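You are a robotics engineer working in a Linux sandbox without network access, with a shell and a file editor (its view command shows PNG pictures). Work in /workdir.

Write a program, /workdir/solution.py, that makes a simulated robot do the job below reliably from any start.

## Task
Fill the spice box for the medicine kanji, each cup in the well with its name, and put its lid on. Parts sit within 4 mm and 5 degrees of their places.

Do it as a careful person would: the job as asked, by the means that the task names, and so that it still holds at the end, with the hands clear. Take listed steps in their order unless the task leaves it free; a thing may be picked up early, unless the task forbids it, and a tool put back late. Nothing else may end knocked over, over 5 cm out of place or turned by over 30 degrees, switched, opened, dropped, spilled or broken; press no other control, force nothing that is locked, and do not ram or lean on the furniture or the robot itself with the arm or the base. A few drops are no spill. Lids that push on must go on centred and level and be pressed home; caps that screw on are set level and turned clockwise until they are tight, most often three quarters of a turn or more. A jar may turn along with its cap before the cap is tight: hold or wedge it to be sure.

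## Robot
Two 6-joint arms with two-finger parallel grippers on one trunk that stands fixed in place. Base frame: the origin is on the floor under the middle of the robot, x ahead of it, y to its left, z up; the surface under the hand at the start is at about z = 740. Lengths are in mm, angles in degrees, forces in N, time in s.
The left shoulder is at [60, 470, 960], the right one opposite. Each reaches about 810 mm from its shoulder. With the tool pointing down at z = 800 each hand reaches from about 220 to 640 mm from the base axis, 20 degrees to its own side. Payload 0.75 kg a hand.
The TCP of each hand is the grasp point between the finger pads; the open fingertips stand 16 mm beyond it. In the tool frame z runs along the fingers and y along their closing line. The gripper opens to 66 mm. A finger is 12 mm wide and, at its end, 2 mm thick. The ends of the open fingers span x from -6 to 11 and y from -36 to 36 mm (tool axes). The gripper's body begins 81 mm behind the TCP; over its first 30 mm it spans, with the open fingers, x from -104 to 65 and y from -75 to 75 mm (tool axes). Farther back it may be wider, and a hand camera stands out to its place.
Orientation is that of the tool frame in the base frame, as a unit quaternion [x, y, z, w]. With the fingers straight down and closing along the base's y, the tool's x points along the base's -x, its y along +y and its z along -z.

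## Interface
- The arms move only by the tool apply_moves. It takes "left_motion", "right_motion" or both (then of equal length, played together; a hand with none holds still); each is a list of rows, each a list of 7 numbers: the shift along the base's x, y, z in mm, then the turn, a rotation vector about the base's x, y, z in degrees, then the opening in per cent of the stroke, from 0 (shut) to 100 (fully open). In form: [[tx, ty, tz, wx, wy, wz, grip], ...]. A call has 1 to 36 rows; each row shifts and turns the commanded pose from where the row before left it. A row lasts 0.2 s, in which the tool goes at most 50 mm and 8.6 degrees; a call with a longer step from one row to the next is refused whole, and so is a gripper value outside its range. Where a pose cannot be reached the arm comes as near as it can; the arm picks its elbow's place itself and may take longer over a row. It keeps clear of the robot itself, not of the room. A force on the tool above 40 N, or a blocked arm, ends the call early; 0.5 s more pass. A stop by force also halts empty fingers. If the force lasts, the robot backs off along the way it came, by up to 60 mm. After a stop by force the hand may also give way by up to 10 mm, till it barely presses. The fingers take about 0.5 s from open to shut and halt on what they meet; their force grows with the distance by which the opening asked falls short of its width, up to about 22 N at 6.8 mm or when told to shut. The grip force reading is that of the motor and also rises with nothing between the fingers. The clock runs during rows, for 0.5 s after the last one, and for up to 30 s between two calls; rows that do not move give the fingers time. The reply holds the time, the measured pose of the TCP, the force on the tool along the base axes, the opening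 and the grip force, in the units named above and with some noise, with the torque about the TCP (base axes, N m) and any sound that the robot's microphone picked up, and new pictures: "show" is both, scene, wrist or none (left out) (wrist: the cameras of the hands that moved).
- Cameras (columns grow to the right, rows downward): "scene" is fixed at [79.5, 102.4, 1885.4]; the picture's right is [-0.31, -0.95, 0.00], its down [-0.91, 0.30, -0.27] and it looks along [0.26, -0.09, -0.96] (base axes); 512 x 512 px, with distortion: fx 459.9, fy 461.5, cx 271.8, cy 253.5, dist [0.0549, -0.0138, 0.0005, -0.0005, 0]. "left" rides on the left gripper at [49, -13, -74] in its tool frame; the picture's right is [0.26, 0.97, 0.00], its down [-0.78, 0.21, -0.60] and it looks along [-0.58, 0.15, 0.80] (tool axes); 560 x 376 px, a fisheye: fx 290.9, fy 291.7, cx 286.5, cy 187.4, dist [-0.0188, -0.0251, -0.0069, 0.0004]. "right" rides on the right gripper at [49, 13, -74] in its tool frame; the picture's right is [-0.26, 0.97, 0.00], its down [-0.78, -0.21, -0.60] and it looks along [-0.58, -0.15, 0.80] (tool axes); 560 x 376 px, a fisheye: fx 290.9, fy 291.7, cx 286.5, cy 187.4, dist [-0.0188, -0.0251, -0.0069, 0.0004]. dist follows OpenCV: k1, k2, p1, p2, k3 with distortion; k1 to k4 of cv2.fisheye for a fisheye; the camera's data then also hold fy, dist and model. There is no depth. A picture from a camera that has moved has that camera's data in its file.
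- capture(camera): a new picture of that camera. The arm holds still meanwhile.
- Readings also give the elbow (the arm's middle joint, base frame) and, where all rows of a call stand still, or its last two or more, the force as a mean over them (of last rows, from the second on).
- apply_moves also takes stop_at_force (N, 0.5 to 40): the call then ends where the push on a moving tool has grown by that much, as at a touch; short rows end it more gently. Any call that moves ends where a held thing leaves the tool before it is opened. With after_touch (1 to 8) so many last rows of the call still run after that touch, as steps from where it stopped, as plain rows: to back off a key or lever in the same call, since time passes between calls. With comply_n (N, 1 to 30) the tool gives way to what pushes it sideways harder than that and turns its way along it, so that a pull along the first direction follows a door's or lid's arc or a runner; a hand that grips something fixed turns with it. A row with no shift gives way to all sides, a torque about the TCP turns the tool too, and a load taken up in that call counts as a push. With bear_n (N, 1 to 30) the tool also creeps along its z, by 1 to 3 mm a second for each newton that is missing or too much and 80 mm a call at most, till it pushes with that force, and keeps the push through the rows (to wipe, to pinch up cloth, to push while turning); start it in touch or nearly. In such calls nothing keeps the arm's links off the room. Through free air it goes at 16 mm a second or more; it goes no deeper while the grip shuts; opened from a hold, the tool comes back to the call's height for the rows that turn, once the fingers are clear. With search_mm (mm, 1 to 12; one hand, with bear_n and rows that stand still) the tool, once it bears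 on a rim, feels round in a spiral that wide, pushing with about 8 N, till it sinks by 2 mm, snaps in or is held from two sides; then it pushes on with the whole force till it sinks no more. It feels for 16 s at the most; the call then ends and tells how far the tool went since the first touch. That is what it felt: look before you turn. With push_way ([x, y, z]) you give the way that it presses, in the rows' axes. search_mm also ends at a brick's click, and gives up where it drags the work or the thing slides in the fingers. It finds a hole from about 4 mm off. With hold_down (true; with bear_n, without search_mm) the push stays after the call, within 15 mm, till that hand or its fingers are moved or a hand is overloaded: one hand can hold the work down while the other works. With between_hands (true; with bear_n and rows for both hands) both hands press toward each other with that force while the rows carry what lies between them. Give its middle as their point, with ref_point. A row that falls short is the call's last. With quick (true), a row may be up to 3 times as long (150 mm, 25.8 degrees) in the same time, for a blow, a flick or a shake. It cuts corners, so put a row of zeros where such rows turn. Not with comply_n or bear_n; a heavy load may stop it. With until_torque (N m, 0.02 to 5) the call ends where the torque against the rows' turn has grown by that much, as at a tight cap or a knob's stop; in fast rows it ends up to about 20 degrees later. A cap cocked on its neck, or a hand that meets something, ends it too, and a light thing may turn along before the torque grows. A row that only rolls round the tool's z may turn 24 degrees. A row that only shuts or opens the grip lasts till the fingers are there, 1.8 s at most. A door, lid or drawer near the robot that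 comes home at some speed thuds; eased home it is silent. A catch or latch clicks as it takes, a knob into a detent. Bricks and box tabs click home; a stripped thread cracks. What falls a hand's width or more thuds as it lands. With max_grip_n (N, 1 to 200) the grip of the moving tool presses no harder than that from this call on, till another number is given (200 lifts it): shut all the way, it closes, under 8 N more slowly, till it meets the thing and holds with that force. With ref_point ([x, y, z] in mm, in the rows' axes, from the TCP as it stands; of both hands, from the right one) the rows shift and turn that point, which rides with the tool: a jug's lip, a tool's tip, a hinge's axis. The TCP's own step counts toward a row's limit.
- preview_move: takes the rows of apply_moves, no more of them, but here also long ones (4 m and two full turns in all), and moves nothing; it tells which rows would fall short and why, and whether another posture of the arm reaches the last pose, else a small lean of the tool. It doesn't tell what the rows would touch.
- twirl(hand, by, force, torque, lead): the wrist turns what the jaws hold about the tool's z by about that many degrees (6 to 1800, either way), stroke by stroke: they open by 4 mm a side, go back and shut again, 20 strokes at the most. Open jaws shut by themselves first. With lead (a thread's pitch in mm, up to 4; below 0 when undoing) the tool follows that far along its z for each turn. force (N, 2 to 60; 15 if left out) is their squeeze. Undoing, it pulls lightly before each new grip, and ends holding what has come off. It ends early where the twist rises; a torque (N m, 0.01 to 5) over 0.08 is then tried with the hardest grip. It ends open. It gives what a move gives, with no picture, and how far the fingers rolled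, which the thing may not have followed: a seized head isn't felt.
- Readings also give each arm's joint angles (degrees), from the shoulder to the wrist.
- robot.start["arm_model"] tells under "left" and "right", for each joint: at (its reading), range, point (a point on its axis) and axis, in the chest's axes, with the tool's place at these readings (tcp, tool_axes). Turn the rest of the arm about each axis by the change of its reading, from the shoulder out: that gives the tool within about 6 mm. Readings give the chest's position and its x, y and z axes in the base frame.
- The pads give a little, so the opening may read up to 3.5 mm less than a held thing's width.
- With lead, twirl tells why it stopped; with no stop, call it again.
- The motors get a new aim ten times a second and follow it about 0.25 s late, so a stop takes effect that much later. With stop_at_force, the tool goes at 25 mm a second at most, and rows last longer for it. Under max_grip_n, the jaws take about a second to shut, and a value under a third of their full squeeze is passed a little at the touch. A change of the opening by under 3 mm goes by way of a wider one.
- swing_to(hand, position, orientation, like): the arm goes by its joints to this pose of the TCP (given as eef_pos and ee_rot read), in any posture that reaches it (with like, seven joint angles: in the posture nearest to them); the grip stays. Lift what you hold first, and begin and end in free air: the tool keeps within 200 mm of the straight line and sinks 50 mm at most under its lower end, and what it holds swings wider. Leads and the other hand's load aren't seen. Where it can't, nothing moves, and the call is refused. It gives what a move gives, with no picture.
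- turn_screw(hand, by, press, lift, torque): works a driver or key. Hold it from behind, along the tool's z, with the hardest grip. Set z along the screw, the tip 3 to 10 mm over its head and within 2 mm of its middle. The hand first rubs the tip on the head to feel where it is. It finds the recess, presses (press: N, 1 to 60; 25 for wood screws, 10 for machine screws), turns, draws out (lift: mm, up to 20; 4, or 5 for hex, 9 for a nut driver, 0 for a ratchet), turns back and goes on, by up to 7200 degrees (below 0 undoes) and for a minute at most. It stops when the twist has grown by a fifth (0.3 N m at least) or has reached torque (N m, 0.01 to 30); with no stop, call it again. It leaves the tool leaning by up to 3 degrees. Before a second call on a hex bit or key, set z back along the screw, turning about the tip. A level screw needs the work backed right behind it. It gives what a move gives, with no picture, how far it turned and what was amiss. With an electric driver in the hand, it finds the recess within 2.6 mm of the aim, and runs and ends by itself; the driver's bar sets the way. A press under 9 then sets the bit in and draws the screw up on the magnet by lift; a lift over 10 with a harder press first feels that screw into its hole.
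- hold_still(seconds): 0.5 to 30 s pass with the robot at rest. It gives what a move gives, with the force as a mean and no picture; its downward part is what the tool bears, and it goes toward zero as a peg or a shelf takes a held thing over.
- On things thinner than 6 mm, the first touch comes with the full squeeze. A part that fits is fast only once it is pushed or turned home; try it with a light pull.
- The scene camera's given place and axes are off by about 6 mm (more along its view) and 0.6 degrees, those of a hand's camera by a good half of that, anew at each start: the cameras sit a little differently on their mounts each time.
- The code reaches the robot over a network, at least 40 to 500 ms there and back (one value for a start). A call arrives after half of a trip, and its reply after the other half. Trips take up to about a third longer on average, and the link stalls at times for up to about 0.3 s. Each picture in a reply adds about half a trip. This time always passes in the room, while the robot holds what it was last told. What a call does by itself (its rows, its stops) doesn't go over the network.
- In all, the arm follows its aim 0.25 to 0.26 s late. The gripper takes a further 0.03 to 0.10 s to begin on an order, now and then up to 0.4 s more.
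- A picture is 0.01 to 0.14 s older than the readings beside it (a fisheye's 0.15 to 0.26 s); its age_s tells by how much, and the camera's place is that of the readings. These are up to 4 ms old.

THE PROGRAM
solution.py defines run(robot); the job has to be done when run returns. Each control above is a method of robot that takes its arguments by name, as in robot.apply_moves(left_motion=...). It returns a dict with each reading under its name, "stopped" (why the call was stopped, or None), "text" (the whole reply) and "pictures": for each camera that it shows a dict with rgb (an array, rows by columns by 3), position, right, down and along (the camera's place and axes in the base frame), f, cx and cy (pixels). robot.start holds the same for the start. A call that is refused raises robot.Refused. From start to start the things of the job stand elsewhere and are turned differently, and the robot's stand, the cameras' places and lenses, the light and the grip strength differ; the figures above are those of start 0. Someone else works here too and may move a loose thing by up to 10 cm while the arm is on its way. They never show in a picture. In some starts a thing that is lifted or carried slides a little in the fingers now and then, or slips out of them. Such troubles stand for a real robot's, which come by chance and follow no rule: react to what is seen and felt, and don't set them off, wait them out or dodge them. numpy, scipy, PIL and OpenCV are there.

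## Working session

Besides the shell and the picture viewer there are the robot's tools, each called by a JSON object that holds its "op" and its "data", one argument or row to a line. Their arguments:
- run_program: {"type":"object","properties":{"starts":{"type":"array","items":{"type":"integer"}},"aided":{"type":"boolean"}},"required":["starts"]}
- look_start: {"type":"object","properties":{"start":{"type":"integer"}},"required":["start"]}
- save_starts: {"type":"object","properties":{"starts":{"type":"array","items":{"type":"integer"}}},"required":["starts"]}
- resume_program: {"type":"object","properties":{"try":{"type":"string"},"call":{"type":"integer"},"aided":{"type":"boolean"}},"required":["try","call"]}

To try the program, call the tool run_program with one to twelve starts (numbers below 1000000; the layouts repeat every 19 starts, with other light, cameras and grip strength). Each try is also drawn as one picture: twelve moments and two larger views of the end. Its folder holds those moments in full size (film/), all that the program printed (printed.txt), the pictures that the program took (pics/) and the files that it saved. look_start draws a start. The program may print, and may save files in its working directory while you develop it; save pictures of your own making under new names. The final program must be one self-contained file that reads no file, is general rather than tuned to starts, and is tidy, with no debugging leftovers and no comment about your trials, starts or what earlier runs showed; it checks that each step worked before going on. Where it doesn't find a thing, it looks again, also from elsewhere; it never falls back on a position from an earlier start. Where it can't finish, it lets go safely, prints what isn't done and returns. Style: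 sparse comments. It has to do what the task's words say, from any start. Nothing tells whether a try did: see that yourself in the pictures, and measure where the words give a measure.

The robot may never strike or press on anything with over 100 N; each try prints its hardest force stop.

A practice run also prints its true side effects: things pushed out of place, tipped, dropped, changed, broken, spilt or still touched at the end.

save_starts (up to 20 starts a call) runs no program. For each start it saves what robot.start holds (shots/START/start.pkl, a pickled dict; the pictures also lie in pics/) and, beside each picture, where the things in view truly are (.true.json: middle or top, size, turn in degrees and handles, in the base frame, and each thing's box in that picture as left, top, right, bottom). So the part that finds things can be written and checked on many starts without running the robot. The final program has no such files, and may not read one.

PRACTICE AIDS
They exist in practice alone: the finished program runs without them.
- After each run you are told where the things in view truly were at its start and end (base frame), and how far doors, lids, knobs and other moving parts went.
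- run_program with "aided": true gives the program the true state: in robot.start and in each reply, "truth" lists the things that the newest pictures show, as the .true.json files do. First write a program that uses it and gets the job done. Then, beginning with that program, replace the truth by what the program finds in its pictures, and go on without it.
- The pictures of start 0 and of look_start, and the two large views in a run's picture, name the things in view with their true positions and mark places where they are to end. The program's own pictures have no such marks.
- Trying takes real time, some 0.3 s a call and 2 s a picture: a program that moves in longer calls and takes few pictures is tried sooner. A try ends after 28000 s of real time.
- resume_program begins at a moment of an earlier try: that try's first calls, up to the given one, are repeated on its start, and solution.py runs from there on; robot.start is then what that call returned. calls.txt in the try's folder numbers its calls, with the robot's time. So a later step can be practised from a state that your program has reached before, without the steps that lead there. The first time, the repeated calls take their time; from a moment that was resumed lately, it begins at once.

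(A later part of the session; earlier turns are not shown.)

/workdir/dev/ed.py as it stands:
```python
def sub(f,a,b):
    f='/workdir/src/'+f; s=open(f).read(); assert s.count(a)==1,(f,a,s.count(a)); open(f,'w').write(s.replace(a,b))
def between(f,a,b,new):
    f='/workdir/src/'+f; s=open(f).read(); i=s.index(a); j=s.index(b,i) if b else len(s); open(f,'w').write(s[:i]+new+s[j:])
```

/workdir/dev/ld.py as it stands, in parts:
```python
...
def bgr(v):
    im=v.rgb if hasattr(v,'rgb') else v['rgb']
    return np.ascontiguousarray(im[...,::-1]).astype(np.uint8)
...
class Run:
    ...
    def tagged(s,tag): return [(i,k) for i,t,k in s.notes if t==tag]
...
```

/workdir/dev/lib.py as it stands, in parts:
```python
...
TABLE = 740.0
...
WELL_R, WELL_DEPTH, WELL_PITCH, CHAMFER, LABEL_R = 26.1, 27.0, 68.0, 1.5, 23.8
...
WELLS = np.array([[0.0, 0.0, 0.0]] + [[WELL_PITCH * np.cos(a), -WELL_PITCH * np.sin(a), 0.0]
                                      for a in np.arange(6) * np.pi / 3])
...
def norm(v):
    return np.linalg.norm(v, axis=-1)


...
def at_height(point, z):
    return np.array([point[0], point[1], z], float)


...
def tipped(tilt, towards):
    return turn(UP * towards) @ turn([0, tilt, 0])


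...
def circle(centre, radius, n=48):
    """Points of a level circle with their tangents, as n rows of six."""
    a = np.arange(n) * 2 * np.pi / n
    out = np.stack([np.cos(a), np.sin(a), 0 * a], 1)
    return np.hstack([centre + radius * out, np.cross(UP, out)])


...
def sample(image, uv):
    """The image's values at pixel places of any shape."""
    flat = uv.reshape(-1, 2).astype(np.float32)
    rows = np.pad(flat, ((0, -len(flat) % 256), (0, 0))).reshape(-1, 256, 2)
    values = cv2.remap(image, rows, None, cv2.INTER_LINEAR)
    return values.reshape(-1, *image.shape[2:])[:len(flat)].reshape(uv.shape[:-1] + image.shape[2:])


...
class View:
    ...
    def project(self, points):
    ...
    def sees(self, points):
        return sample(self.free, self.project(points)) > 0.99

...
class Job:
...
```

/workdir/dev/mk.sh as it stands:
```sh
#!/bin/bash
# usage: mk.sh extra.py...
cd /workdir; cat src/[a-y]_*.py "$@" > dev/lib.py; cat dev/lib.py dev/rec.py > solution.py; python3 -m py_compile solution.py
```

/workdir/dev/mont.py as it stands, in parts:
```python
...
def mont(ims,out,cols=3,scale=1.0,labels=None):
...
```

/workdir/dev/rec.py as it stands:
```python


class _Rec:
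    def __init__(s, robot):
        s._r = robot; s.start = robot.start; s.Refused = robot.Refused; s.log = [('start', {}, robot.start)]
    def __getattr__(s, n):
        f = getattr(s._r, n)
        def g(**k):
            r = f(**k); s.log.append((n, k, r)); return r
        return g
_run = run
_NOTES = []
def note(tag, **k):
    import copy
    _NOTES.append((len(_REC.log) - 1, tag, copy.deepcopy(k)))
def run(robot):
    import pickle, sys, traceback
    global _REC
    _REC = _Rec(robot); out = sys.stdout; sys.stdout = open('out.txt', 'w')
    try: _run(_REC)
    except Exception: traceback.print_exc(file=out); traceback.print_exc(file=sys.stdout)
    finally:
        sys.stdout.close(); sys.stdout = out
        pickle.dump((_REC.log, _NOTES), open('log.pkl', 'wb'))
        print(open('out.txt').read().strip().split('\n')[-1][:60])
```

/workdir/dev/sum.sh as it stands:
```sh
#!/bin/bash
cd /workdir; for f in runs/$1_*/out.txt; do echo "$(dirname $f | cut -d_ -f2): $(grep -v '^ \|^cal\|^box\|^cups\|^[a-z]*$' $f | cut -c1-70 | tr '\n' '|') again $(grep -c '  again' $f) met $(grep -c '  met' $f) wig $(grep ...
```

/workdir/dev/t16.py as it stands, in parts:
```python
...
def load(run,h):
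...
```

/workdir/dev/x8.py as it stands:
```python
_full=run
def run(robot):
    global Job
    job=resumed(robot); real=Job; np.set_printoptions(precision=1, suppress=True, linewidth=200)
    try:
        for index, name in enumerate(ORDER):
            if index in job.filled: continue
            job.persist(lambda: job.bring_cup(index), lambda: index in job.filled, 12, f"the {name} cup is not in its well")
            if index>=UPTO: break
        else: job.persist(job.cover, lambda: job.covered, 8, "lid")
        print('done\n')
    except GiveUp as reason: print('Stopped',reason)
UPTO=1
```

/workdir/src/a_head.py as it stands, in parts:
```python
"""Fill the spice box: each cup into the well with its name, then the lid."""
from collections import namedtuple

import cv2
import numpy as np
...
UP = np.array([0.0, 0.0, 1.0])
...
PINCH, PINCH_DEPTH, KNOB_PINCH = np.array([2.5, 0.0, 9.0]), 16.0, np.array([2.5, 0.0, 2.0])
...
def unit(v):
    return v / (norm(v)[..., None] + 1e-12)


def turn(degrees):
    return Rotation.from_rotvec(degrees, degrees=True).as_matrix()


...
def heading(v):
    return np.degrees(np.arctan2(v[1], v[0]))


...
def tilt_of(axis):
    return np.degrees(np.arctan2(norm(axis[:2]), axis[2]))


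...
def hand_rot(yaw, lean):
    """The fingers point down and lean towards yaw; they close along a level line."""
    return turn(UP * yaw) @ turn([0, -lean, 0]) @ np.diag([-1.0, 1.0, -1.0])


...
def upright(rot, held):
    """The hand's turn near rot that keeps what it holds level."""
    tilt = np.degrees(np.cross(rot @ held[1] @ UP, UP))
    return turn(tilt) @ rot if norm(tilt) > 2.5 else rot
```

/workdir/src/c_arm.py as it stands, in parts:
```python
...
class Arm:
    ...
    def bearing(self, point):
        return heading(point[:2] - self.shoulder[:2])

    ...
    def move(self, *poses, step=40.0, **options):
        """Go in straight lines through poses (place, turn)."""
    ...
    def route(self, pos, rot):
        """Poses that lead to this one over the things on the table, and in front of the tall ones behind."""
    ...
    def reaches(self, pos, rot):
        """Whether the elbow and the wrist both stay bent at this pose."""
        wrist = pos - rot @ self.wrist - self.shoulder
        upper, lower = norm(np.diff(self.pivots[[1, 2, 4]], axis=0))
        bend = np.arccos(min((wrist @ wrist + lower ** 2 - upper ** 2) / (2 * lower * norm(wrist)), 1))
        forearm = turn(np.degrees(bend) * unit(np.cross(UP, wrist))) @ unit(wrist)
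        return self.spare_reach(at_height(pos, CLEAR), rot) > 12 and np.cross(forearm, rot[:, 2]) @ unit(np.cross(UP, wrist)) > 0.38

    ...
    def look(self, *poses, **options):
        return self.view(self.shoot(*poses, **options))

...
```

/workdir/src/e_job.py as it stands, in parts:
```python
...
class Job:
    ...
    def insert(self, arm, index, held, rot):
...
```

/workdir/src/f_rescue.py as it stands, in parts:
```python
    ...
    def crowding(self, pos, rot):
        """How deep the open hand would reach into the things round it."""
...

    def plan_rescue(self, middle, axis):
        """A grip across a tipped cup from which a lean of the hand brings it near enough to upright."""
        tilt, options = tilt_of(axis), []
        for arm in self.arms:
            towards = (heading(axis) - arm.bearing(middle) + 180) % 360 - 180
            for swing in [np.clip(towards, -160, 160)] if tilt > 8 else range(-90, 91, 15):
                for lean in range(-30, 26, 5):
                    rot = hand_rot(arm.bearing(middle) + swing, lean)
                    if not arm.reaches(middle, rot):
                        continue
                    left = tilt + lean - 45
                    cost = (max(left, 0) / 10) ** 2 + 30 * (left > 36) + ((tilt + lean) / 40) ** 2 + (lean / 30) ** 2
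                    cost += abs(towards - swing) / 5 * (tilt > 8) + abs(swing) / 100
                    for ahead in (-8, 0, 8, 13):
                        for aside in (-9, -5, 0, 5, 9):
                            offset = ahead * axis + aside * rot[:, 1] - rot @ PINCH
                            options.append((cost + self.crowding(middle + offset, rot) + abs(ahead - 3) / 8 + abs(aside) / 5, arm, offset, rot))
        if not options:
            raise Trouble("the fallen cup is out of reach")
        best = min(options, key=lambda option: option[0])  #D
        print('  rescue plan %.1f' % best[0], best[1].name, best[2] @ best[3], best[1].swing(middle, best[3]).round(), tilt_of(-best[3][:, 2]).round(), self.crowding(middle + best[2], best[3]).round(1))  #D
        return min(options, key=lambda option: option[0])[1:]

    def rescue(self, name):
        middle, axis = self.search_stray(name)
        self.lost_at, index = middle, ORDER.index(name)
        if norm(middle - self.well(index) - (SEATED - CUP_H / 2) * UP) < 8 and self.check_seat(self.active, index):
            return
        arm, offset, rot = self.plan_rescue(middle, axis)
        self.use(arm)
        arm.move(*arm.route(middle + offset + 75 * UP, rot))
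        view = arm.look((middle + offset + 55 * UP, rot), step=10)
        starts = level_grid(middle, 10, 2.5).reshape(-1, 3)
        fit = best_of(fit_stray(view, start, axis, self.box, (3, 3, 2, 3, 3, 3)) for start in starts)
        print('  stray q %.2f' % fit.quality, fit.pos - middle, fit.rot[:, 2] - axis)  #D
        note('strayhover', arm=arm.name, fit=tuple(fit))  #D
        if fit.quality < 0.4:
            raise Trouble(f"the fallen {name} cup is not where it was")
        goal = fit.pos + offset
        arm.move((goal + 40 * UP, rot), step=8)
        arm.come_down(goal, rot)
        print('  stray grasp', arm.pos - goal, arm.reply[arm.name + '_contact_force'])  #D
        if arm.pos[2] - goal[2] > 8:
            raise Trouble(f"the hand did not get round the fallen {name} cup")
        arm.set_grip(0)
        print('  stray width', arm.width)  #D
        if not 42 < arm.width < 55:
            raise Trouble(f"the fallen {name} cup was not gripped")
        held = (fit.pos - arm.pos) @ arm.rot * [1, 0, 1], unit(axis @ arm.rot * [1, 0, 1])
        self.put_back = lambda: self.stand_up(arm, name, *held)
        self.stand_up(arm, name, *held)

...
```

```bash
cd /workdir; python3 - <<'E'
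import sys; sys.path.insert(0,'dev')
from ed import *
sub('a_head.py','from collections import namedtuple\n','from collections import namedtuple\nfrom itertools import product\n')
between('f_rescue.py','    def plan_rescue','        if not options:','''    def plan_rescue(self, middle, axis):
        """A grip across a tipped cup from which a lean of the hand brings it near enough to upright."""
        tilt, options = tilt_of(axis), []
        for arm in self.arms:
            towards = (heading(axis) - arm.bearing(middle) + 180) % 360 - 180
            swings, rolls = ([np.clip(towards, -160, 160)], range(-24, 25, 8)) if tilt > 8 else (range(-90, 91, 15), [0])
            for swing, lean, roll in product(swings, range(-30, 26, 5), rolls):
                rot = turn(roll * axis) @ hand_rot(arm.bearing(middle) + swing, lean)
                if not arm.reaches(middle, rot):
                    continue
                left = tilt + lean - 45
                cost = (max(left, 0) / 10) ** 2 + 30 * (left > 36) + ((tilt + lean) / 40) ** 2 + (lean / 30) ** 2
                cost += abs(towards - swing) / 5 * (tilt > 8) + abs(swing) / 100 + abs(roll) / 2
                for ahead, aside in product((-8, 0, 8, 13), (-9, -5, 0, 5, 9)):
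                    offset = ahead * axis + aside * rot[:, 1] - rot @ PINCH
                    extra = self.crowding(middle + offset, rot) + abs(ahead - 3) / 8 + abs(aside) / 5
                    options.append((cost + extra, arm, offset, rot))
''')
sub('f_rescue.py','''        arm.move(*arm.route(middle + offset + 75 * UP, rot))
        view = arm.look((middle + offset + 55 * UP, rot), step=10)
''','''        back = unit(UP - rot[2, 1] * rot[:, 1])
        arm.move(*arm.route(middle + offset + 75 * back, rot))
        view = arm.look((middle + offset + 55 * back, rot), step=10)
''')
sub('f_rescue.py','arm.move((goal + 40 * UP, rot), step=8)','arm.move((goal + 40 * back, rot), step=8)')
E
python3 - <<'E'
import pickle
log,notes=pickle.load(open('/workdir/runs/024_start49/log.pkl','rb'))
print([(i,k['text'][:30]) for i,t,k in notes if t=='trouble'][:3])
E
python3 dev/replay.py lib024 runs/024_start49 95; sed -i 's/^UPTO=.*/UPTO=2/' dev/x8.py; bash dev/mk.sh dev/xstate.py dev/x8.py
```

```text
[(81, 'the left arm stopped in row 8 '), (102, 'the fallen cup is out of reach'), (123, 'the fallen cup is out of reach')]
resume from call 104 t 199.4
```

{"op": "resume_program", "data": {
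  "try": "024_start49",
  "call": 104,
  "aided": true
}}

```text
start 49: the program ran to its end; ended at 266 s after 39 calls; force stops 0; side effects: none; picture: runs/025_start49/film.png
truly, at the start (base frame, mm): spice box middle [464.0, -64.0, 760.0], turned -98.0 degrees; turmeric cup middle [429.0, 155.0, 767.0], turned -95.0 degrees; cumin cup middle [322.0, 428.0, 763.0], turned -148.0 degrees; cress cup middle [640.0, 223.0, 763.0], turned 19.0 degrees; ginger cup middle [344.0, 159.0, 767.0], turned -88.0 degrees; pepper cup middle [509.0, 237.0, 767.0], turned 99.0 degrees; fenugreek cup middle [514.0, 152.0, 767.0], turned -102.0 degrees; cardamom cup middle [499.0, 340.0, 767.0], turned 133.0 degrees; spice box lid middle [418.0, -355.0, 775.0], turned -108.0 degrees; mustard cup middle [348.0, 244.0, 767.0], turned -95.0 degrees; chilli cup middle [433.0, 240.0, 767.0], turned -102.0 degrees; cream tray middle [433.0, 240.0, 745.0], turned -92.0 degrees; leaflet middle [716.0, -38.0, 873.0], turned -89.0 degrees; paste cup middle [747.0, 265.0, 776.0], turned -90.0 degrees
truly, at the end (base frame, mm): spice box middle [464.0, -64.0, 760.0], turned -98.0 degrees; turmeric cup middle [464.0, -63.0, 776.0], turned -65.0 degrees; cumin cup middle [322.0, 428.0, 763.0], turned -148.0 degrees; cress cup middle [517.0, -105.0, 776.0], turned -56.0 degrees; ginger cup middle [528.0, -38.0, 776.0], turned -122.0 degrees; pepper cup middle [509.0, 237.0, 767.0], turned 99.0 degrees; fenugreek cup middle [514.0, 152.0, 767.0], turned -102.0 degrees; cardamom cup middle [499.0, 340.0, 767.0], turned 133.0 degrees; spice box lid middle [418.0, -355.0, 775.0], turned -108.0 degrees; leaflet middle [716.0, -38.0, 873.0], turned -89.0 degrees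; mustard cup middle [348.0, 244.0, 767.0], turned -95.0 degrees; chilli cup middle [433.0, 240.0, 767.0], turned -102.0 degrees; cream tray middle [433.0, 240.0, 745.0], turned -92.0 degrees
done
```

```bash
cd /workdir; cut -c1-150 runs/025_start49/out.txt | head -14; bash dev/mk.sh; cp dev/lib.py dev/lib026.py; cat > dev/u41.py <<'E'
import sys; sys.path.insert(0,'/workdir/dev')
from ld import *
import io,contextlib
log,notes=pickle.load(open('runs/024_start49/log.pkl','rb'))
job=Job(types.SimpleNamespace(start=log[0][2])); job.box=np.array([464,-264.,780])
for x in (240,280,360,520,600,640,670):
    row=[]
    for y in (-100,0,100,200,300,450,600):
        s=''
        for h in range(0,360,45):
            ax=tipped(90,h)[:,2]; m=np.array([x,y,764.4])
            try:
                with contextlib.redirect_stdout(io.StringIO()): arm,off,rot=job.plan_rescue(m,ax)
                rel=np.degrees(np.arctan2(-(ax@rot)[0],-(ax@rot)[2]))
                s+='o' if rel-45<=36 else '2'
            except Trouble: s+='-'
        row.append(s)
    print(x,' '.join(row))
E
python3 dev/u41.py
```

```text
cress
cups {'cress': ([635.0, 227.0], 0.75), 'cumin': ([324.0, 430.0], 0.72), 'cardamom': ([502.0, 342.0], 0.89), 'fenugreek': ([517.0, 154.0], 0.79), 'pepp
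cress
  relay [301. -54. 740.]
  plan left 12
  cup q 0.97 [ 1.9  0.9 -4.4] 783.6 [-0.2 -0.2 -0. ]
  close 0.9 [ 0.9 36.5]
  cup q 0.88 [-0.5 -0.1  0.6] 784.2 [-0.2 -0.5  0. ]
  grasp [ 0.1  0.6 -0.3]
  width 47.5
  held q 0.84 [-0.9 -0.2 -6.6] [-2.  -0.2  0.6] [ 0.1 -1.4 -0. ] 47.5
  set down [ 1.8 -0.8 -1.1]
cress
  plan right 12
240 oooooooo oooooooo oooooooo oooooooo ooo2oooo oooo2ooo ooooo2oo
280 oooooooo oooooooo oooooooo oooooooo ooo2oooo oooo2ooo oooooooo
360 oooooooo oooooooo oooooooo oooooooo oooooooo oooo2ooo oooooooo
520 22oooooo 2ooooooo 2oooooo2 2ooooooo 2ooooooo 2ooooooo 2ooooooo
600 222oooo2 -------- 22oooo22 22ooooo2 22ooooo2 22ooooo2 22ooooo2
640 2-2-ooo- -------- 2-ooo-2- 22ooooo2 22ooooo2 22ooooo2 22ooooo2
670 -------- -------- -------- 22oooo22 22ooooo2 22ooooo2 22ooooo2
```

{"op": "run_program", "data": {
  "starts": [50,52,53,54,56,57],
  "aided": true
}}

```text
start 50: the program ran to its end; ended at 350 s after 183 calls; force stops 0; side effects: none; picture: runs/026_start50/film.png
truly, at the start (base frame, mm): spice box middle [411.0, 25.0, 760.0], turned -94.0 degrees; turmeric cup middle [592.0, 303.0, 763.0], turned -68.0 degrees; cumin cup middle [453.0, 522.0, 763.0], turned -147.0 degrees; cress cup middle [531.0, 508.0, 763.0], turned 178.0 degrees; ginger cup middle [305.0, 390.0, 767.0], turned -88.0 degrees; pepper cup middle [414.0, 215.0, 767.0], turned 112.0 degrees; fenugreek cup middle [583.0, 393.0, 763.0], turned -179.0 degrees; cardamom cup middle [487.0, 372.0, 767.0], turned 119.0 degrees; spice box lid middle [421.0, -286.0, 775.0], turned 77.0 degrees; mustard cup middle [312.0, 300.0, 767.0], turned -93.0 degrees; chilli cup middle [397.0, 300.0, 767.0], turned -100.0 degrees; cream tray middle [397.0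, 300.0, 745.0], turned -90.0 degrees; leaflet middle [691.0, 30.0, 873.0], turned -90.0 degrees; paste cup middle [697.0, 315.0, 776.0], turned -90.0 degrees
truly, at the end (base frame, mm): spice box middle [411.0, 26.0, 760.0], turned -94.0 degrees; turmeric cup middle [411.0, 26.0, 776.0], turned -102.0 degrees; cress cup middle [466.0, -14.0, 776.0], turned 123.0 degrees; ginger cup middle [472.0, 56.0, 776.0], turned -58.0 degrees; pepper cup middle [415.0, 93.0, 776.0], turned 114.0 degrees; fenugreek cup middle [354.0, 64.0, 776.0], turned 135.0 degrees; cardamom cup middle [349.0, -4.0, 776.0], turned 103.0 degrees; spice box lid middle [411.0, 25.0, 806.0], turned 103.0 degrees; mustard cup middle [312.0, 300.0, 767.0], turned -93.0 degrees; chilli cup middle [397.0, 300.0, 767.0], turned -100.0 degrees; cream tray middle [397.0, 300.0, 745.0], turned -90.0 degrees; paste cup middle [697.0, 315.0, 776.0], turned -90.0 degrees
The box is filled and its lid is on.

start 52: the program ran to its end; ended at 474 s after 263 calls; force stops 0; side effects: none; picture: runs/026_start52/film.png
truly, at the start (base frame, mm): spice box middle [458.0, -61.0, 760.0], turned -72.0 degrees; turmeric cup middle [417.0, 158.0, 767.0], turned -176.0 degrees; cumin cup middle [349.0, 315.0, 767.0], turned -101.0 degrees; cress cup middle [310.0, 416.0, 763.0], turned -130.0 degrees; ginger cup middle [346.0, 145.0, 767.0], turned -87.0 degrees; pepper cup middle [638.0, 390.0, 763.0], turned -107.0 degrees; fenugreek cup middle [506.0, 130.0, 767.0], turned 76.0 degrees; cardamom cup middle [623.0, 243.0, 763.0], turned -22.0 degrees; spice box lid middle [455.0, -362.0, 775.0], turned -59.0 degrees; mustard cup middle [348.0, 230.0, 767.0], turned -94.0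 degrees; chilli cup middle [433.0, 229.0, 767.0], turned -101.0 degrees; cream tray middle [433.0, 229.0, 745.0], turned -91.0 degrees
truly, at the end (base frame, mm): spice box middle [458.0, -61.0, 760.0], turned -72.0 degrees; turmeric cup middle [459.0, -62.0, 776.0], turned 132.0 degrees; cumin cup middle [478.0, -126.0, 776.0], turned -173.0 degrees; cress cup middle [524.0, -76.0, 776.0], turned -162.0 degrees; ginger cup middle [503.0, -11.0, 776.0], turned -121.0 degrees; pepper cup middle [437.0, 4.0, 776.0], turned -169.0 degrees; fenugreek cup middle [391.0, -46.0, 776.0], turned 48.0 degrees; spice box lid middle [457.0, -61.0, 806.0], turned -29.0 degrees; mustard cup middle [348.0, 230.0, 767.0], turned -94.0 degrees; chilli cup middle [433.0, 229.0, 767.0], turned -101.0 degrees; cream tray middle [433.0, 229.0, 745.0], turned -91.0 degrees
The box is filled and its lid is on.

start 53: the program ran to its end; ended at 540 s after 257 calls; force stops 0; side effects: none; picture: runs/026_start53/film.png
truly, at the start (base frame, mm): spice box middle [415.0, -138.0, 760.0], turned 10.0 degrees; turmeric cup middle [467.0, 81.0, 767.0], turned 179.0 degrees; cumin cup middle [362.0, 235.0, 767.0], turned -100.0 degrees; cress cup middle [610.0, 218.0, 763.0], turned -61.0 degrees; ginger cup middle [362.0, 65.0, 767.0], turned -86.0 degrees; pepper cup middle [400.0, 391.0, 763.0], turned 93.0 degrees; fenugreek cup middle [541.0, 128.0, 767.0], turned 136.0 degrees; cardamom cup middle [563.0, 379.0, 763.0], turned -33.0 degrees; spice box lid middle [449.0, -409.0, 775.0], turned 84.0 degrees; mustard cup middle [362.0, 150.0, 767.0], turned -93.0 degrees; chilli cup middle [447.0, 150.0, 767.0], turned -100.0 degrees; cream tray middle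 [447.0, 150.0, 745.0], turned -90.0 degrees; leaflet middle [719.0, -119.0, 873.0], turned -86.0 degrees
truly, at the end (base frame, mm): spice box middle [415.0, -137.0, 760.0], turned 10.0 degrees; cumin cup middle [481.0, -125.0, 776.0], turned -172.0 degrees; cress cup middle [438.0, -73.0, 776.0], turned -87.0 degrees; pepper cup middle [347.0, -149.0, 776.0], turned 73.0 degrees; cardamom cup middle [458.0, -190.0, 776.0], turned -62.0 degrees; spice box lid middle [415.0, -137.0, 806.0], turned 119.0 degrees; mustard cup middle [362.0, 150.0, 767.0], turned -93.0 degrees; chilli cup middle [447.0, 150.0, 767.0], turned -100.0 degrees; cream tray middle [447.0, 150.0, 745.0], turned -90.0 degrees
The box is filled and its lid is on.

start 54: the program ran to its end; ended at 424 s after 235 calls; force stops 0; side effects: none; picture: runs/026_start54/film.png
truly, at the start (base frame, mm): spice box middle [429.0, -106.0, 760.0], turned -95.0 degrees; turmeric cup middle [397.0, 115.0, 767.0], turned -93.0 degrees; cumin cup middle [496.0, 397.0, 763.0], turned 164.0 degrees; cress cup middle [582.0, 220.0, 763.0], turned -17.0 degrees; ginger cup middle [312.0, 115.0, 767.0], turned -86.0 degrees; pepper cup middle [645.0, 349.0, 763.0], turned -117.0 degrees; fenugreek cup middle [494.0, 143.0, 767.0], turned 109.0 degrees; cardamom cup middle [359.0, 276.0, 767.0], turned 134.0 degrees; spice box lid middle [435.0, -471.0, 775.0], turned -72.0 degrees; chilli cup middle [397.0, 200.0, 767.0], turned -100.0 degrees; mustard cup middle [312.0, 200.0, 767.0], turned -93.0 degrees; cream tray middle [397.0, 200.0, 745.0], turned -90.0 degrees; paste cup middle [697.0, 215.0, 776.0], turned -90.0 degrees; leaflet middle [685.0, -87.0, 873.0], turned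 -91.0 degrees
truly, at the end (base frame, mm): spice box middle [429.0, -106.0, 760.0], turned -95.0 degrees; turmeric cup middle [429.0, -107.0, 776.0], turned -83.0 degrees; cress cup middle [483.0, -145.0, 776.0], turned -88.0 degrees; ginger cup middle [490.0, -76.0, 776.0], turned -107.0 degrees; pepper cup middle [435.0, -39.0, 776.0], turned -144.0 degrees; fenugreek cup middle [373.0, -67.0, 776.0], turned 86.0 degrees; cardamom cup middle [367.0, -135.0, 776.0], turned 63.0 degrees; spice box lid middle [429.0, -105.0, 806.0], turned -28.0 degrees; mustard cup middle [312.0, 200.0, 767.0], turned -93.0 degrees; chilli cup middle [397.0, 200.0, 767.0], turned -100.0 degrees; cream tray middle [397.0, 200.0, 745.0], turned -90.0 degrees
The box is filled and its lid is on.

start 56: the program ran to its end; ended at 332 s after 152 calls; force stops 0; side effects: none; picture: runs/026_start56/film.png
truly, at the start (base frame, mm): spice box middle [462.0, -36.0, 760.0], turned -84.0 degrees; turmeric cup middle [657.0, 247.0, 763.0], turned -146.0 degrees; cumin cup middle [633.0, 429.0, 763.0], turned 4.0 degrees; cress cup middle [535.0, 283.0, 767.0], turned -82.0 degrees; ginger cup middle [362.0, 165.0, 767.0], turned -86.0 degrees; pepper cup middle [473.0, 463.0, 763.0], turned -82.0 degrees; fenugreek cup middle [492.0, 151.0, 767.0], turned -77.0 degrees; cardamom cup middle [382.0, 325.0, 767.0], turned 83.0 degrees; spice box lid middle [527.0, -388.0, 775.0], turned -4.0 degrees; mustard cup middle [362.0, 250.0, 767.0], turned -93.0 degrees; chilli cup middle [447.0, 250.0, 767.0], turned -100.0 degrees; cream tray middle [447.0, 250.0, 745.0], turned -90.0 degrees; leaflet middle [724.0, -30.0, 873.0], turned -93.0 degrees
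truly, at the end (base frame, mm): spice box middle [461.0, -35.0, 760.0], turned -83.0 degrees; turmeric cup middle [460.0, -35.0, 776.0], turned -177.0 degrees; cumin cup middle [633.0, 429.0, 763.0], turned 4.0 degrees; cress cup middle [535.0, 283.0, 767.0], turned -82.0 degrees; ginger cup middle [514.0, 6.0, 776.0], turned -92.0 degrees; pepper cup middle [473.0, 463.0, 763.0], turned -82.0 degrees; fenugreek cup middle [492.0, 151.0, 767.0], turned -77.0 degrees; cardamom cup middle [382.0, 325.0, 767.0], turned 83.0 degrees; spice box lid middle [527.0, -388.0, 775.0], turned -4.0 degrees; mustard cup middle [362.0, 250.0, 767.0], turned -93.0 degrees; cream tray middle [447.0, 250.0, 745.0], turned -90.0 degrees; chilli cup middle [356.0, 76.0, 763.0], turned -123.0 degrees
Stopped: the cress cup is not in its well. Not in place: the

start 57: the program ran to its end; ended at 492 s after 273 calls; force stops 0; side effects: none; picture: runs/026_start57/film.png
truly, at the start (base frame, mm): spice box middle [368.0, -186.0, 760.0], turned -19.0 degrees; turmeric cup middle [397.0, 65.0, 767.0], turned -93.0 degrees; cumin cup middle [312.0, 235.0, 767.0], turned -100.0 degrees; cress cup middle [604.0, 178.0, 763.0], turned -104.0 degrees; ginger cup middle [439.0, 364.0, 763.0], turned -151.0 degrees; pepper cup middle [287.0, 364.0, 763.0], turned 148.0 degrees; fenugreek cup middle [496.0, 104.0, 767.0], turned 29.0 degrees; cardamom cup middle [645.0, 272.0, 763.0], turned 6.0 degrees; spice box lid middle [441.0, -502.0, 775.0], turned -70.0 degrees; mustard cup middle [312.0, 150.0, 767.0], turned -93.0 degrees; chilli cup middle [397.0, 150.0, 767.0], turned -100.0 degrees; cream tray middle [397.0, 150.0, 745.0], turned -90.0 degrees;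 leaflet middle [678.0, -128.0, 873.0], turned -89.0 degrees; paste cup middle [697.0, 165.0, 776.0], turned -90.0 degrees
truly, at the end (base frame, mm): spice box middle [368.0, -186.0, 760.0], turned -19.0 degrees; turmeric cup middle [368.0, -187.0, 776.0], turned -128.0 degrees; cumin cup middle [432.0, -208.0, 776.0], turned -127.0 degrees; cress cup middle [419.0, -142.0, 776.0], turned -170.0 degrees; ginger cup middle [356.0, -119.0, 776.0], turned 147.0 degrees; pepper cup middle [303.0, -163.0, 776.0], turned 83.0 degrees; fenugreek cup middle [316.0, -231.0, 776.0], turned -30.0 degrees; cardamom cup middle [380.0, -253.0, 776.0], turned -58.0 degrees; spice box lid middle [368.0, -187.0, 806.0], turned -23.0 degrees; mustard cup middle [312.0, 150.0, 767.0], turned -93.0 degrees; chilli cup middle [397.0, 150.0, 767.0], turned -100.0 degrees; cream tray middle [397.0, 150.0, 745.0], turned -90.0 degrees
The box is filled and its lid is on.
```

```bash
cd /workdir; bash dev/sum.sh 026 | cut -c1-420; sed -n '15,200p' runs/026_start56/out.txt | cut -c1-330 | grep -v 'held q\|box q' | head -90
```

```text
start50: the pepper cup is not where it was|The box is filled and its lid is on.| again 1 met 0 wig 0 stray 0
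start52: the cardamom cup is not where it was|the left arm stopped in row 9 (left hand): the held thing left the too|The box is filled and its lid is on.| again 4 met 0 wig 1 stray 0
start53: the ginger cup is not where it was|The box is filled and its lid is on.| again 3 met 0 wig 2 stray 0
start54: the left arm stopped in row 8 (left hand): the held thing left the too|The box is filled and its lid is on.| again 2 met 0 wig 0 stray 0
start56: this is not the cress cup|this is not the cress cup|this is not the cress cup|this is not the cress cup|this is not the cress cup|Stopped: the cress cup is not in its well. Not in place: the cress cup| again 1 met 0 wig 0 stray 0
start57: the ginger cup is not where it was|The box is filled and its lid is on.| again 0 met 0 wig 0 stray 0
box [471.3 -37.5 780. ] 35.93979634494372 [-0.4  0.2] [ 10.1 -26.1 -30.6 -30.2 -26.1 -23.3]
turmeric
cups {'turmeric': ([666.0, 246.0], 0.77), 'ginger': ([370.0, 164.0], 0.68), 'fenugreek': ([500.0, 149.0], 0.76), 'pepper': ([371.0, 249.0], 0.81), 'chilli': ([456.0, 249.0], 0.88)} 9
turmeric
  plan left 21
  cup q 0.86 [ 1.6  0.  -2.9] 785.1 [-0.2 -0.2  0. ]
  close 29.9 [29.9 66.1]
  cup q 0.82 [-1.2  0.4 -1. ] 784.1 [-0.1 -0.3 -0. ]
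  again [-0.8  2.4 -2.3]
  grasp [ 1.5 -1.2  0.3]
  width 47.8
  entry [-0.8  0.  -1.1] [0.3 0.3 0.1]
  depth [ 0.9 -0.4 -7.5] [1.6, -1.0, 1.6]
  bottom 18.2 [  0.6  -0.2 -17.4] [-0.3, -0.2, 1.4]
  seated q 0.93 [-0.8  1.4 -0.3] [-0.6 -0.5  0. ]
ginger
  relay [346.  66. 740.]
  plan left 12
  cup q 0.68 [ 0.6 -1.1 -0.7] 787.3 [-0.1  0.1  0. ]
  close 7.3 [ 7.3 20. ]
  cup q 0.77 [0.3 0.9 0.6] 787.9 [-0.1  0.1 -0. ]
  grasp [-0.  -0.2  0.7]
  width 47.6
  set down [ 0.8 -1.5 -0.5]
ginger
  plan left 24
  cup q 0.96 [-2.1 -0.7  0.9] 786.9 [-0.4 -0.8 -0. ]
  close 4.2 [ 4.2 17. ]
  cup q 0.90 [ 0.9 -0.  -0.6] 786.3 [-0.3 -0.4 -0. ]
  grasp [-0.9 -0.2 -1. ]
  width 47.8
  held searched
  entry [-0.6  0.7  0.4] [-0.1 -0.2  0. ]
  depth [ 0.5  0.5 -5.9] [1.7, -2.0, 2.2]
  bottom 18.2 [ -1.4   0.5 -20. ] [1.9, -1.9, 0.0]
  seated q 0.89 [-0.9  2.2  1.7] [-0.4 -0.9 -0. ]
cress
cups {'cress': ([457.0, 249.0], 0.89), 'cardamom': ([500.0, 149.0], 0.75), 'mustard': ([545.0, 282.0], 0.85)} 7
cress
  relay [364.  75. 740.]
  plan left 12
  cup q 0.92 [ 1.  -0.9 -1.7] 786.3 [-0.1  0.1 -0. ]
  close 32.6 [24.2 32.6]
  cup q 0.86 [-0.8  0.7  0.7] 787.1 [-0.1 -0.2  0. ]
  grasp [-0.5  0.2  0.3]
  width 47.7
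  set down [ 2.2 -0.6 -0.3]
cress
  plan right 12
  cup q 0.89 [-0.9 -1.3 -6.1] 779.9 [-0.1 -0.3  0. ]
  close 65.9 [ 0.5 65.9]
this is not the cress cup
cress
cups {'cress': ([365.0, 76.0], 0.8), 'cardamom': ([500.0, 149.0], 0.81), 'pepper': ([545.0, 282.0], 0.85)} 7
cress
  plan right 12
  cup q 0.90 [ 0.1 -1.3 -5.5] 782.5 [ 0.2 -0.3  0. ]
  close 60.8 [ 0.3 60.8]
this is not the cress cup
cress
cups {'cress': ([365.0, 75.0], 0.79), 'cardamom': ([501.0, 150.0], 0.73), 'pepper': ([544.0, 282.0], 0.82)} 7
cress
  plan right 12
  cup q 0.88 [ 0.4 -0.6 -6. ] 782.0 [ 0.2 -0.2  0. ]
  close 59.9 [ 0.2 59.9]
this is not the cress cup
cress
cups {'cress': ([365.0, 75.0], 0.81), 'cardamom': ([502.0, 149.0], 0.77), 'pepper': ([545.0, 282.0], 0.84)} 7
cress
  plan right 12
  cup q 0.91 [ 0.1 -1.  -5.9] 782.1 [ 0.1 -0.1  0. ]
  close 62.6 [ 0.4 62.6]
this is not the cress cup
cress
cups {'cress': ([365.0, 75.0], 0.78), 'cardamom': ([501.0, 149.0], 0.76), 'pepper': ([544.0, 282.0], 0.82)} 7
cress
  plan right 12
  cup q 0.91 [ 0.3 -0.6 -5.4] 782.6 [ 0.  -0.3  0. ]
  close 62.3 [ 0.2 62.3]
this is not the cress cup
cress
cups {'cress': ([365.0, 75.0], 0.8), 'cardamom': ([501.0, 149.0], 0.77), 'pepper': ([544.0, 283.0], 0.78)} 7
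Stopped: the cress cup is not in its well. Not in place: the cress cup, the cumin cup, the cardamom cup, the fenugreek cup, the pepper cup, the lid.
```

```bash
cd /workdir; python3 - <<'E'
import sys; sys.path.insert(0,'dev')
from ld import *
r=Run('runs/026_start56')
S=r.tagged('survey'); C=r.tagged('cal')
ims=[bgr(r.view(i,k['arm'])) for i,k in [S[1],S[2],C[0],C[5]]]
cl=r.tagged('close'); print([(i,np.round(k['seen'],2)) for i,k in cl])
ims+=[bgr(r.view(cl[3][0])),bgr(r.view(cl[4][0]))]
mont(ims,'v/a.png',2)
E
```

```text
[(22, array([-0.02, -0.71,  5.25,  0.35], dtype=float32)), (41, array([-0.18,  0.  ,  5.54,  0.3 ])), (54, array([-0.14, -0.  ,  5.54,  0.3 ])), (79, array([0.67, 0.13, 4.59, 0.3 ])), (93, array([ 1.  , -0.07,  4.38,  0.3 ])), (105, array([ 0.98, -0.06,  4.51,  0.32], dtype=float32)), (117, array([ 0.98, -0.06,  4.52,  0.36], dtype=float32)), (129, array([ 0.99, -0.07,  4.48,  0.33], dtype=float32)), (141, array([ 1.  , -0.06,  4.37,  0.38], dtype=float32))]
```

View /workdir/v/a.png

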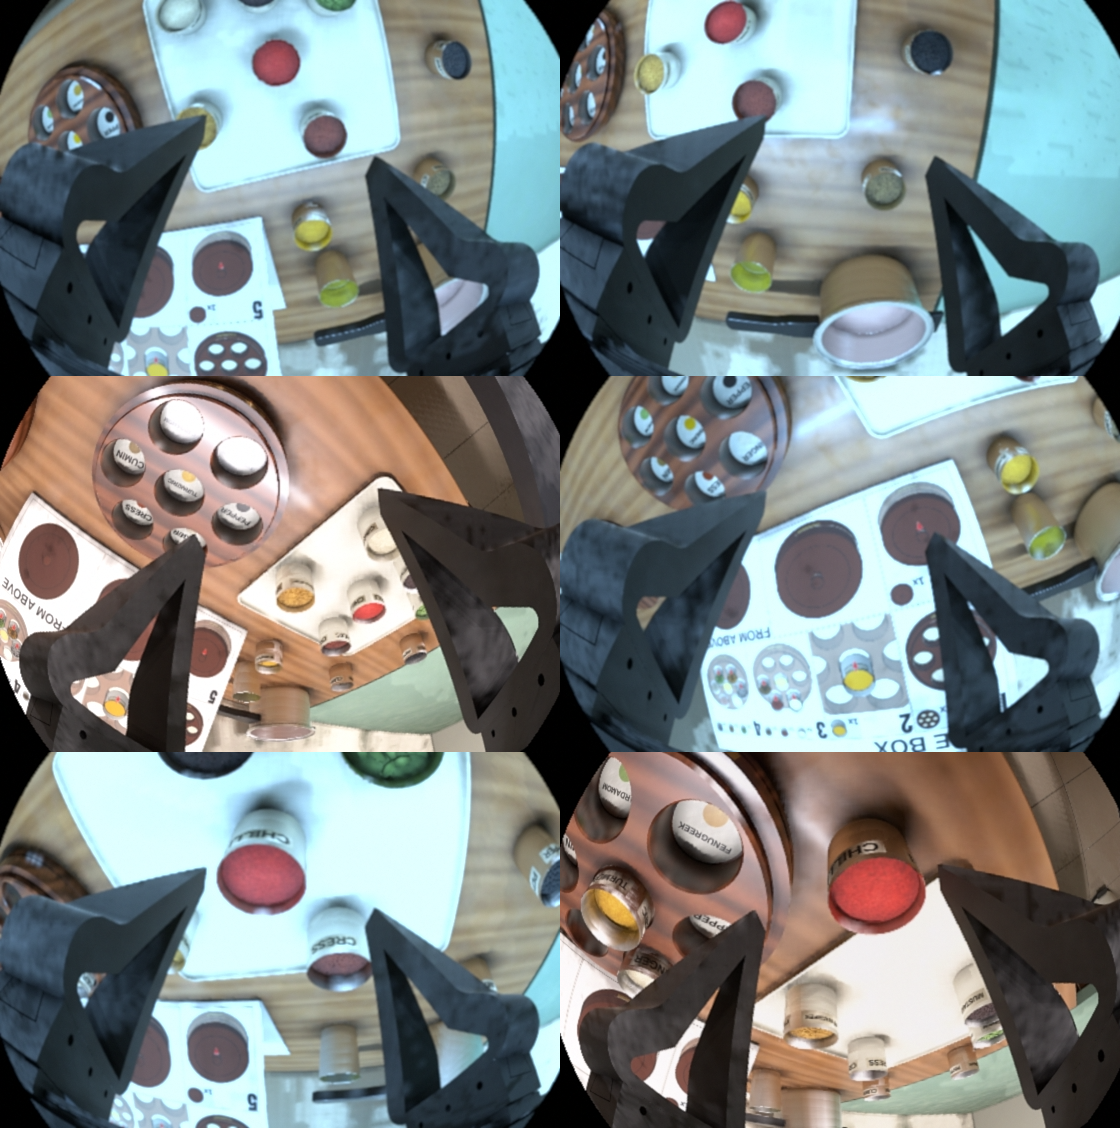

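```bash
cd /workdir; ls shots | wc -l; ls shots | sort -n | tr '\n' ' '; echo; python3 dev/u38.py; cat > dev/u42.py <<'E'
# per run and arm: calibration views with reference samples
import sys,glob,os; sys.path.insert(0,'/workdir/dev')
from ld import *
out=pickle.load(open('dev/refs.pkl','rb')) if os.path.exists('dev/refs.pkl') else {}
for d in sorted(glob.glob('runs/0*_*')):
    if (d,'left') in out or d<'runs/012' or not os.path.exists(d+'/log.pkl'): continue
    r=Run(d)
    if len(r.cal)<2 or not r.tagged('cal'): continue
    for h in('left','right'):
        box,rot=r.cal[h]['box'],turn(UP*r.cal[h]['yaw']); lab,wood,top,fing=[],[],[],[]
        for i,k in r.tagged('cal')[-10:]:
            if k['arm']!=h: continue
            v=r.view(i,h); eye=(v.pos-box)@rot
            for well in WELLS:
                P=np.vstack([circle(well-UP*WELL_DEPTH,q,24)[:,:3] for q in (6,10,14,18)])
                c=P+(eye-P)*WELL_DEPTH/(eye[2]+WELL_DEPTH); P=P[norm(c-well)<WELL_R-3]@rot.T+box
                if len(P): lab.append(sample(v.rgb,v.project(P))[v.sees(P)])
            P=np.vstack([circle(at_height(box,TABLE),q,60)[:,:3] for q in (140,155,170)]); wood.append(sample(v.rgb,v.project(P))[v.sees(P)])
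            P=circle(np.zeros(3),40,6)[:,:3]@turn(UP*30).T@rot.T+box; top.append(sample(v.rgb,v.project(P))[v.sees(P)])
            fing.append(np.vstack([v.rgb[300:360:3,60:140:3].reshape(-1,3),v.rgb[300:360:3,440:500:3].reshape(-1,3)]))
        out[d,h]=[np.vstack(x) for x in (lab,wood,top,fing)]
    del r
pickle.dump(out,open('dev/refs.pkl','wb')); print(len(out))
E
python3 dev/u42.py
```

```text
19
0 1 2 3 4 5 6 7 8 9 10 11 12 13 14 15 16 17 18 
669
106
```

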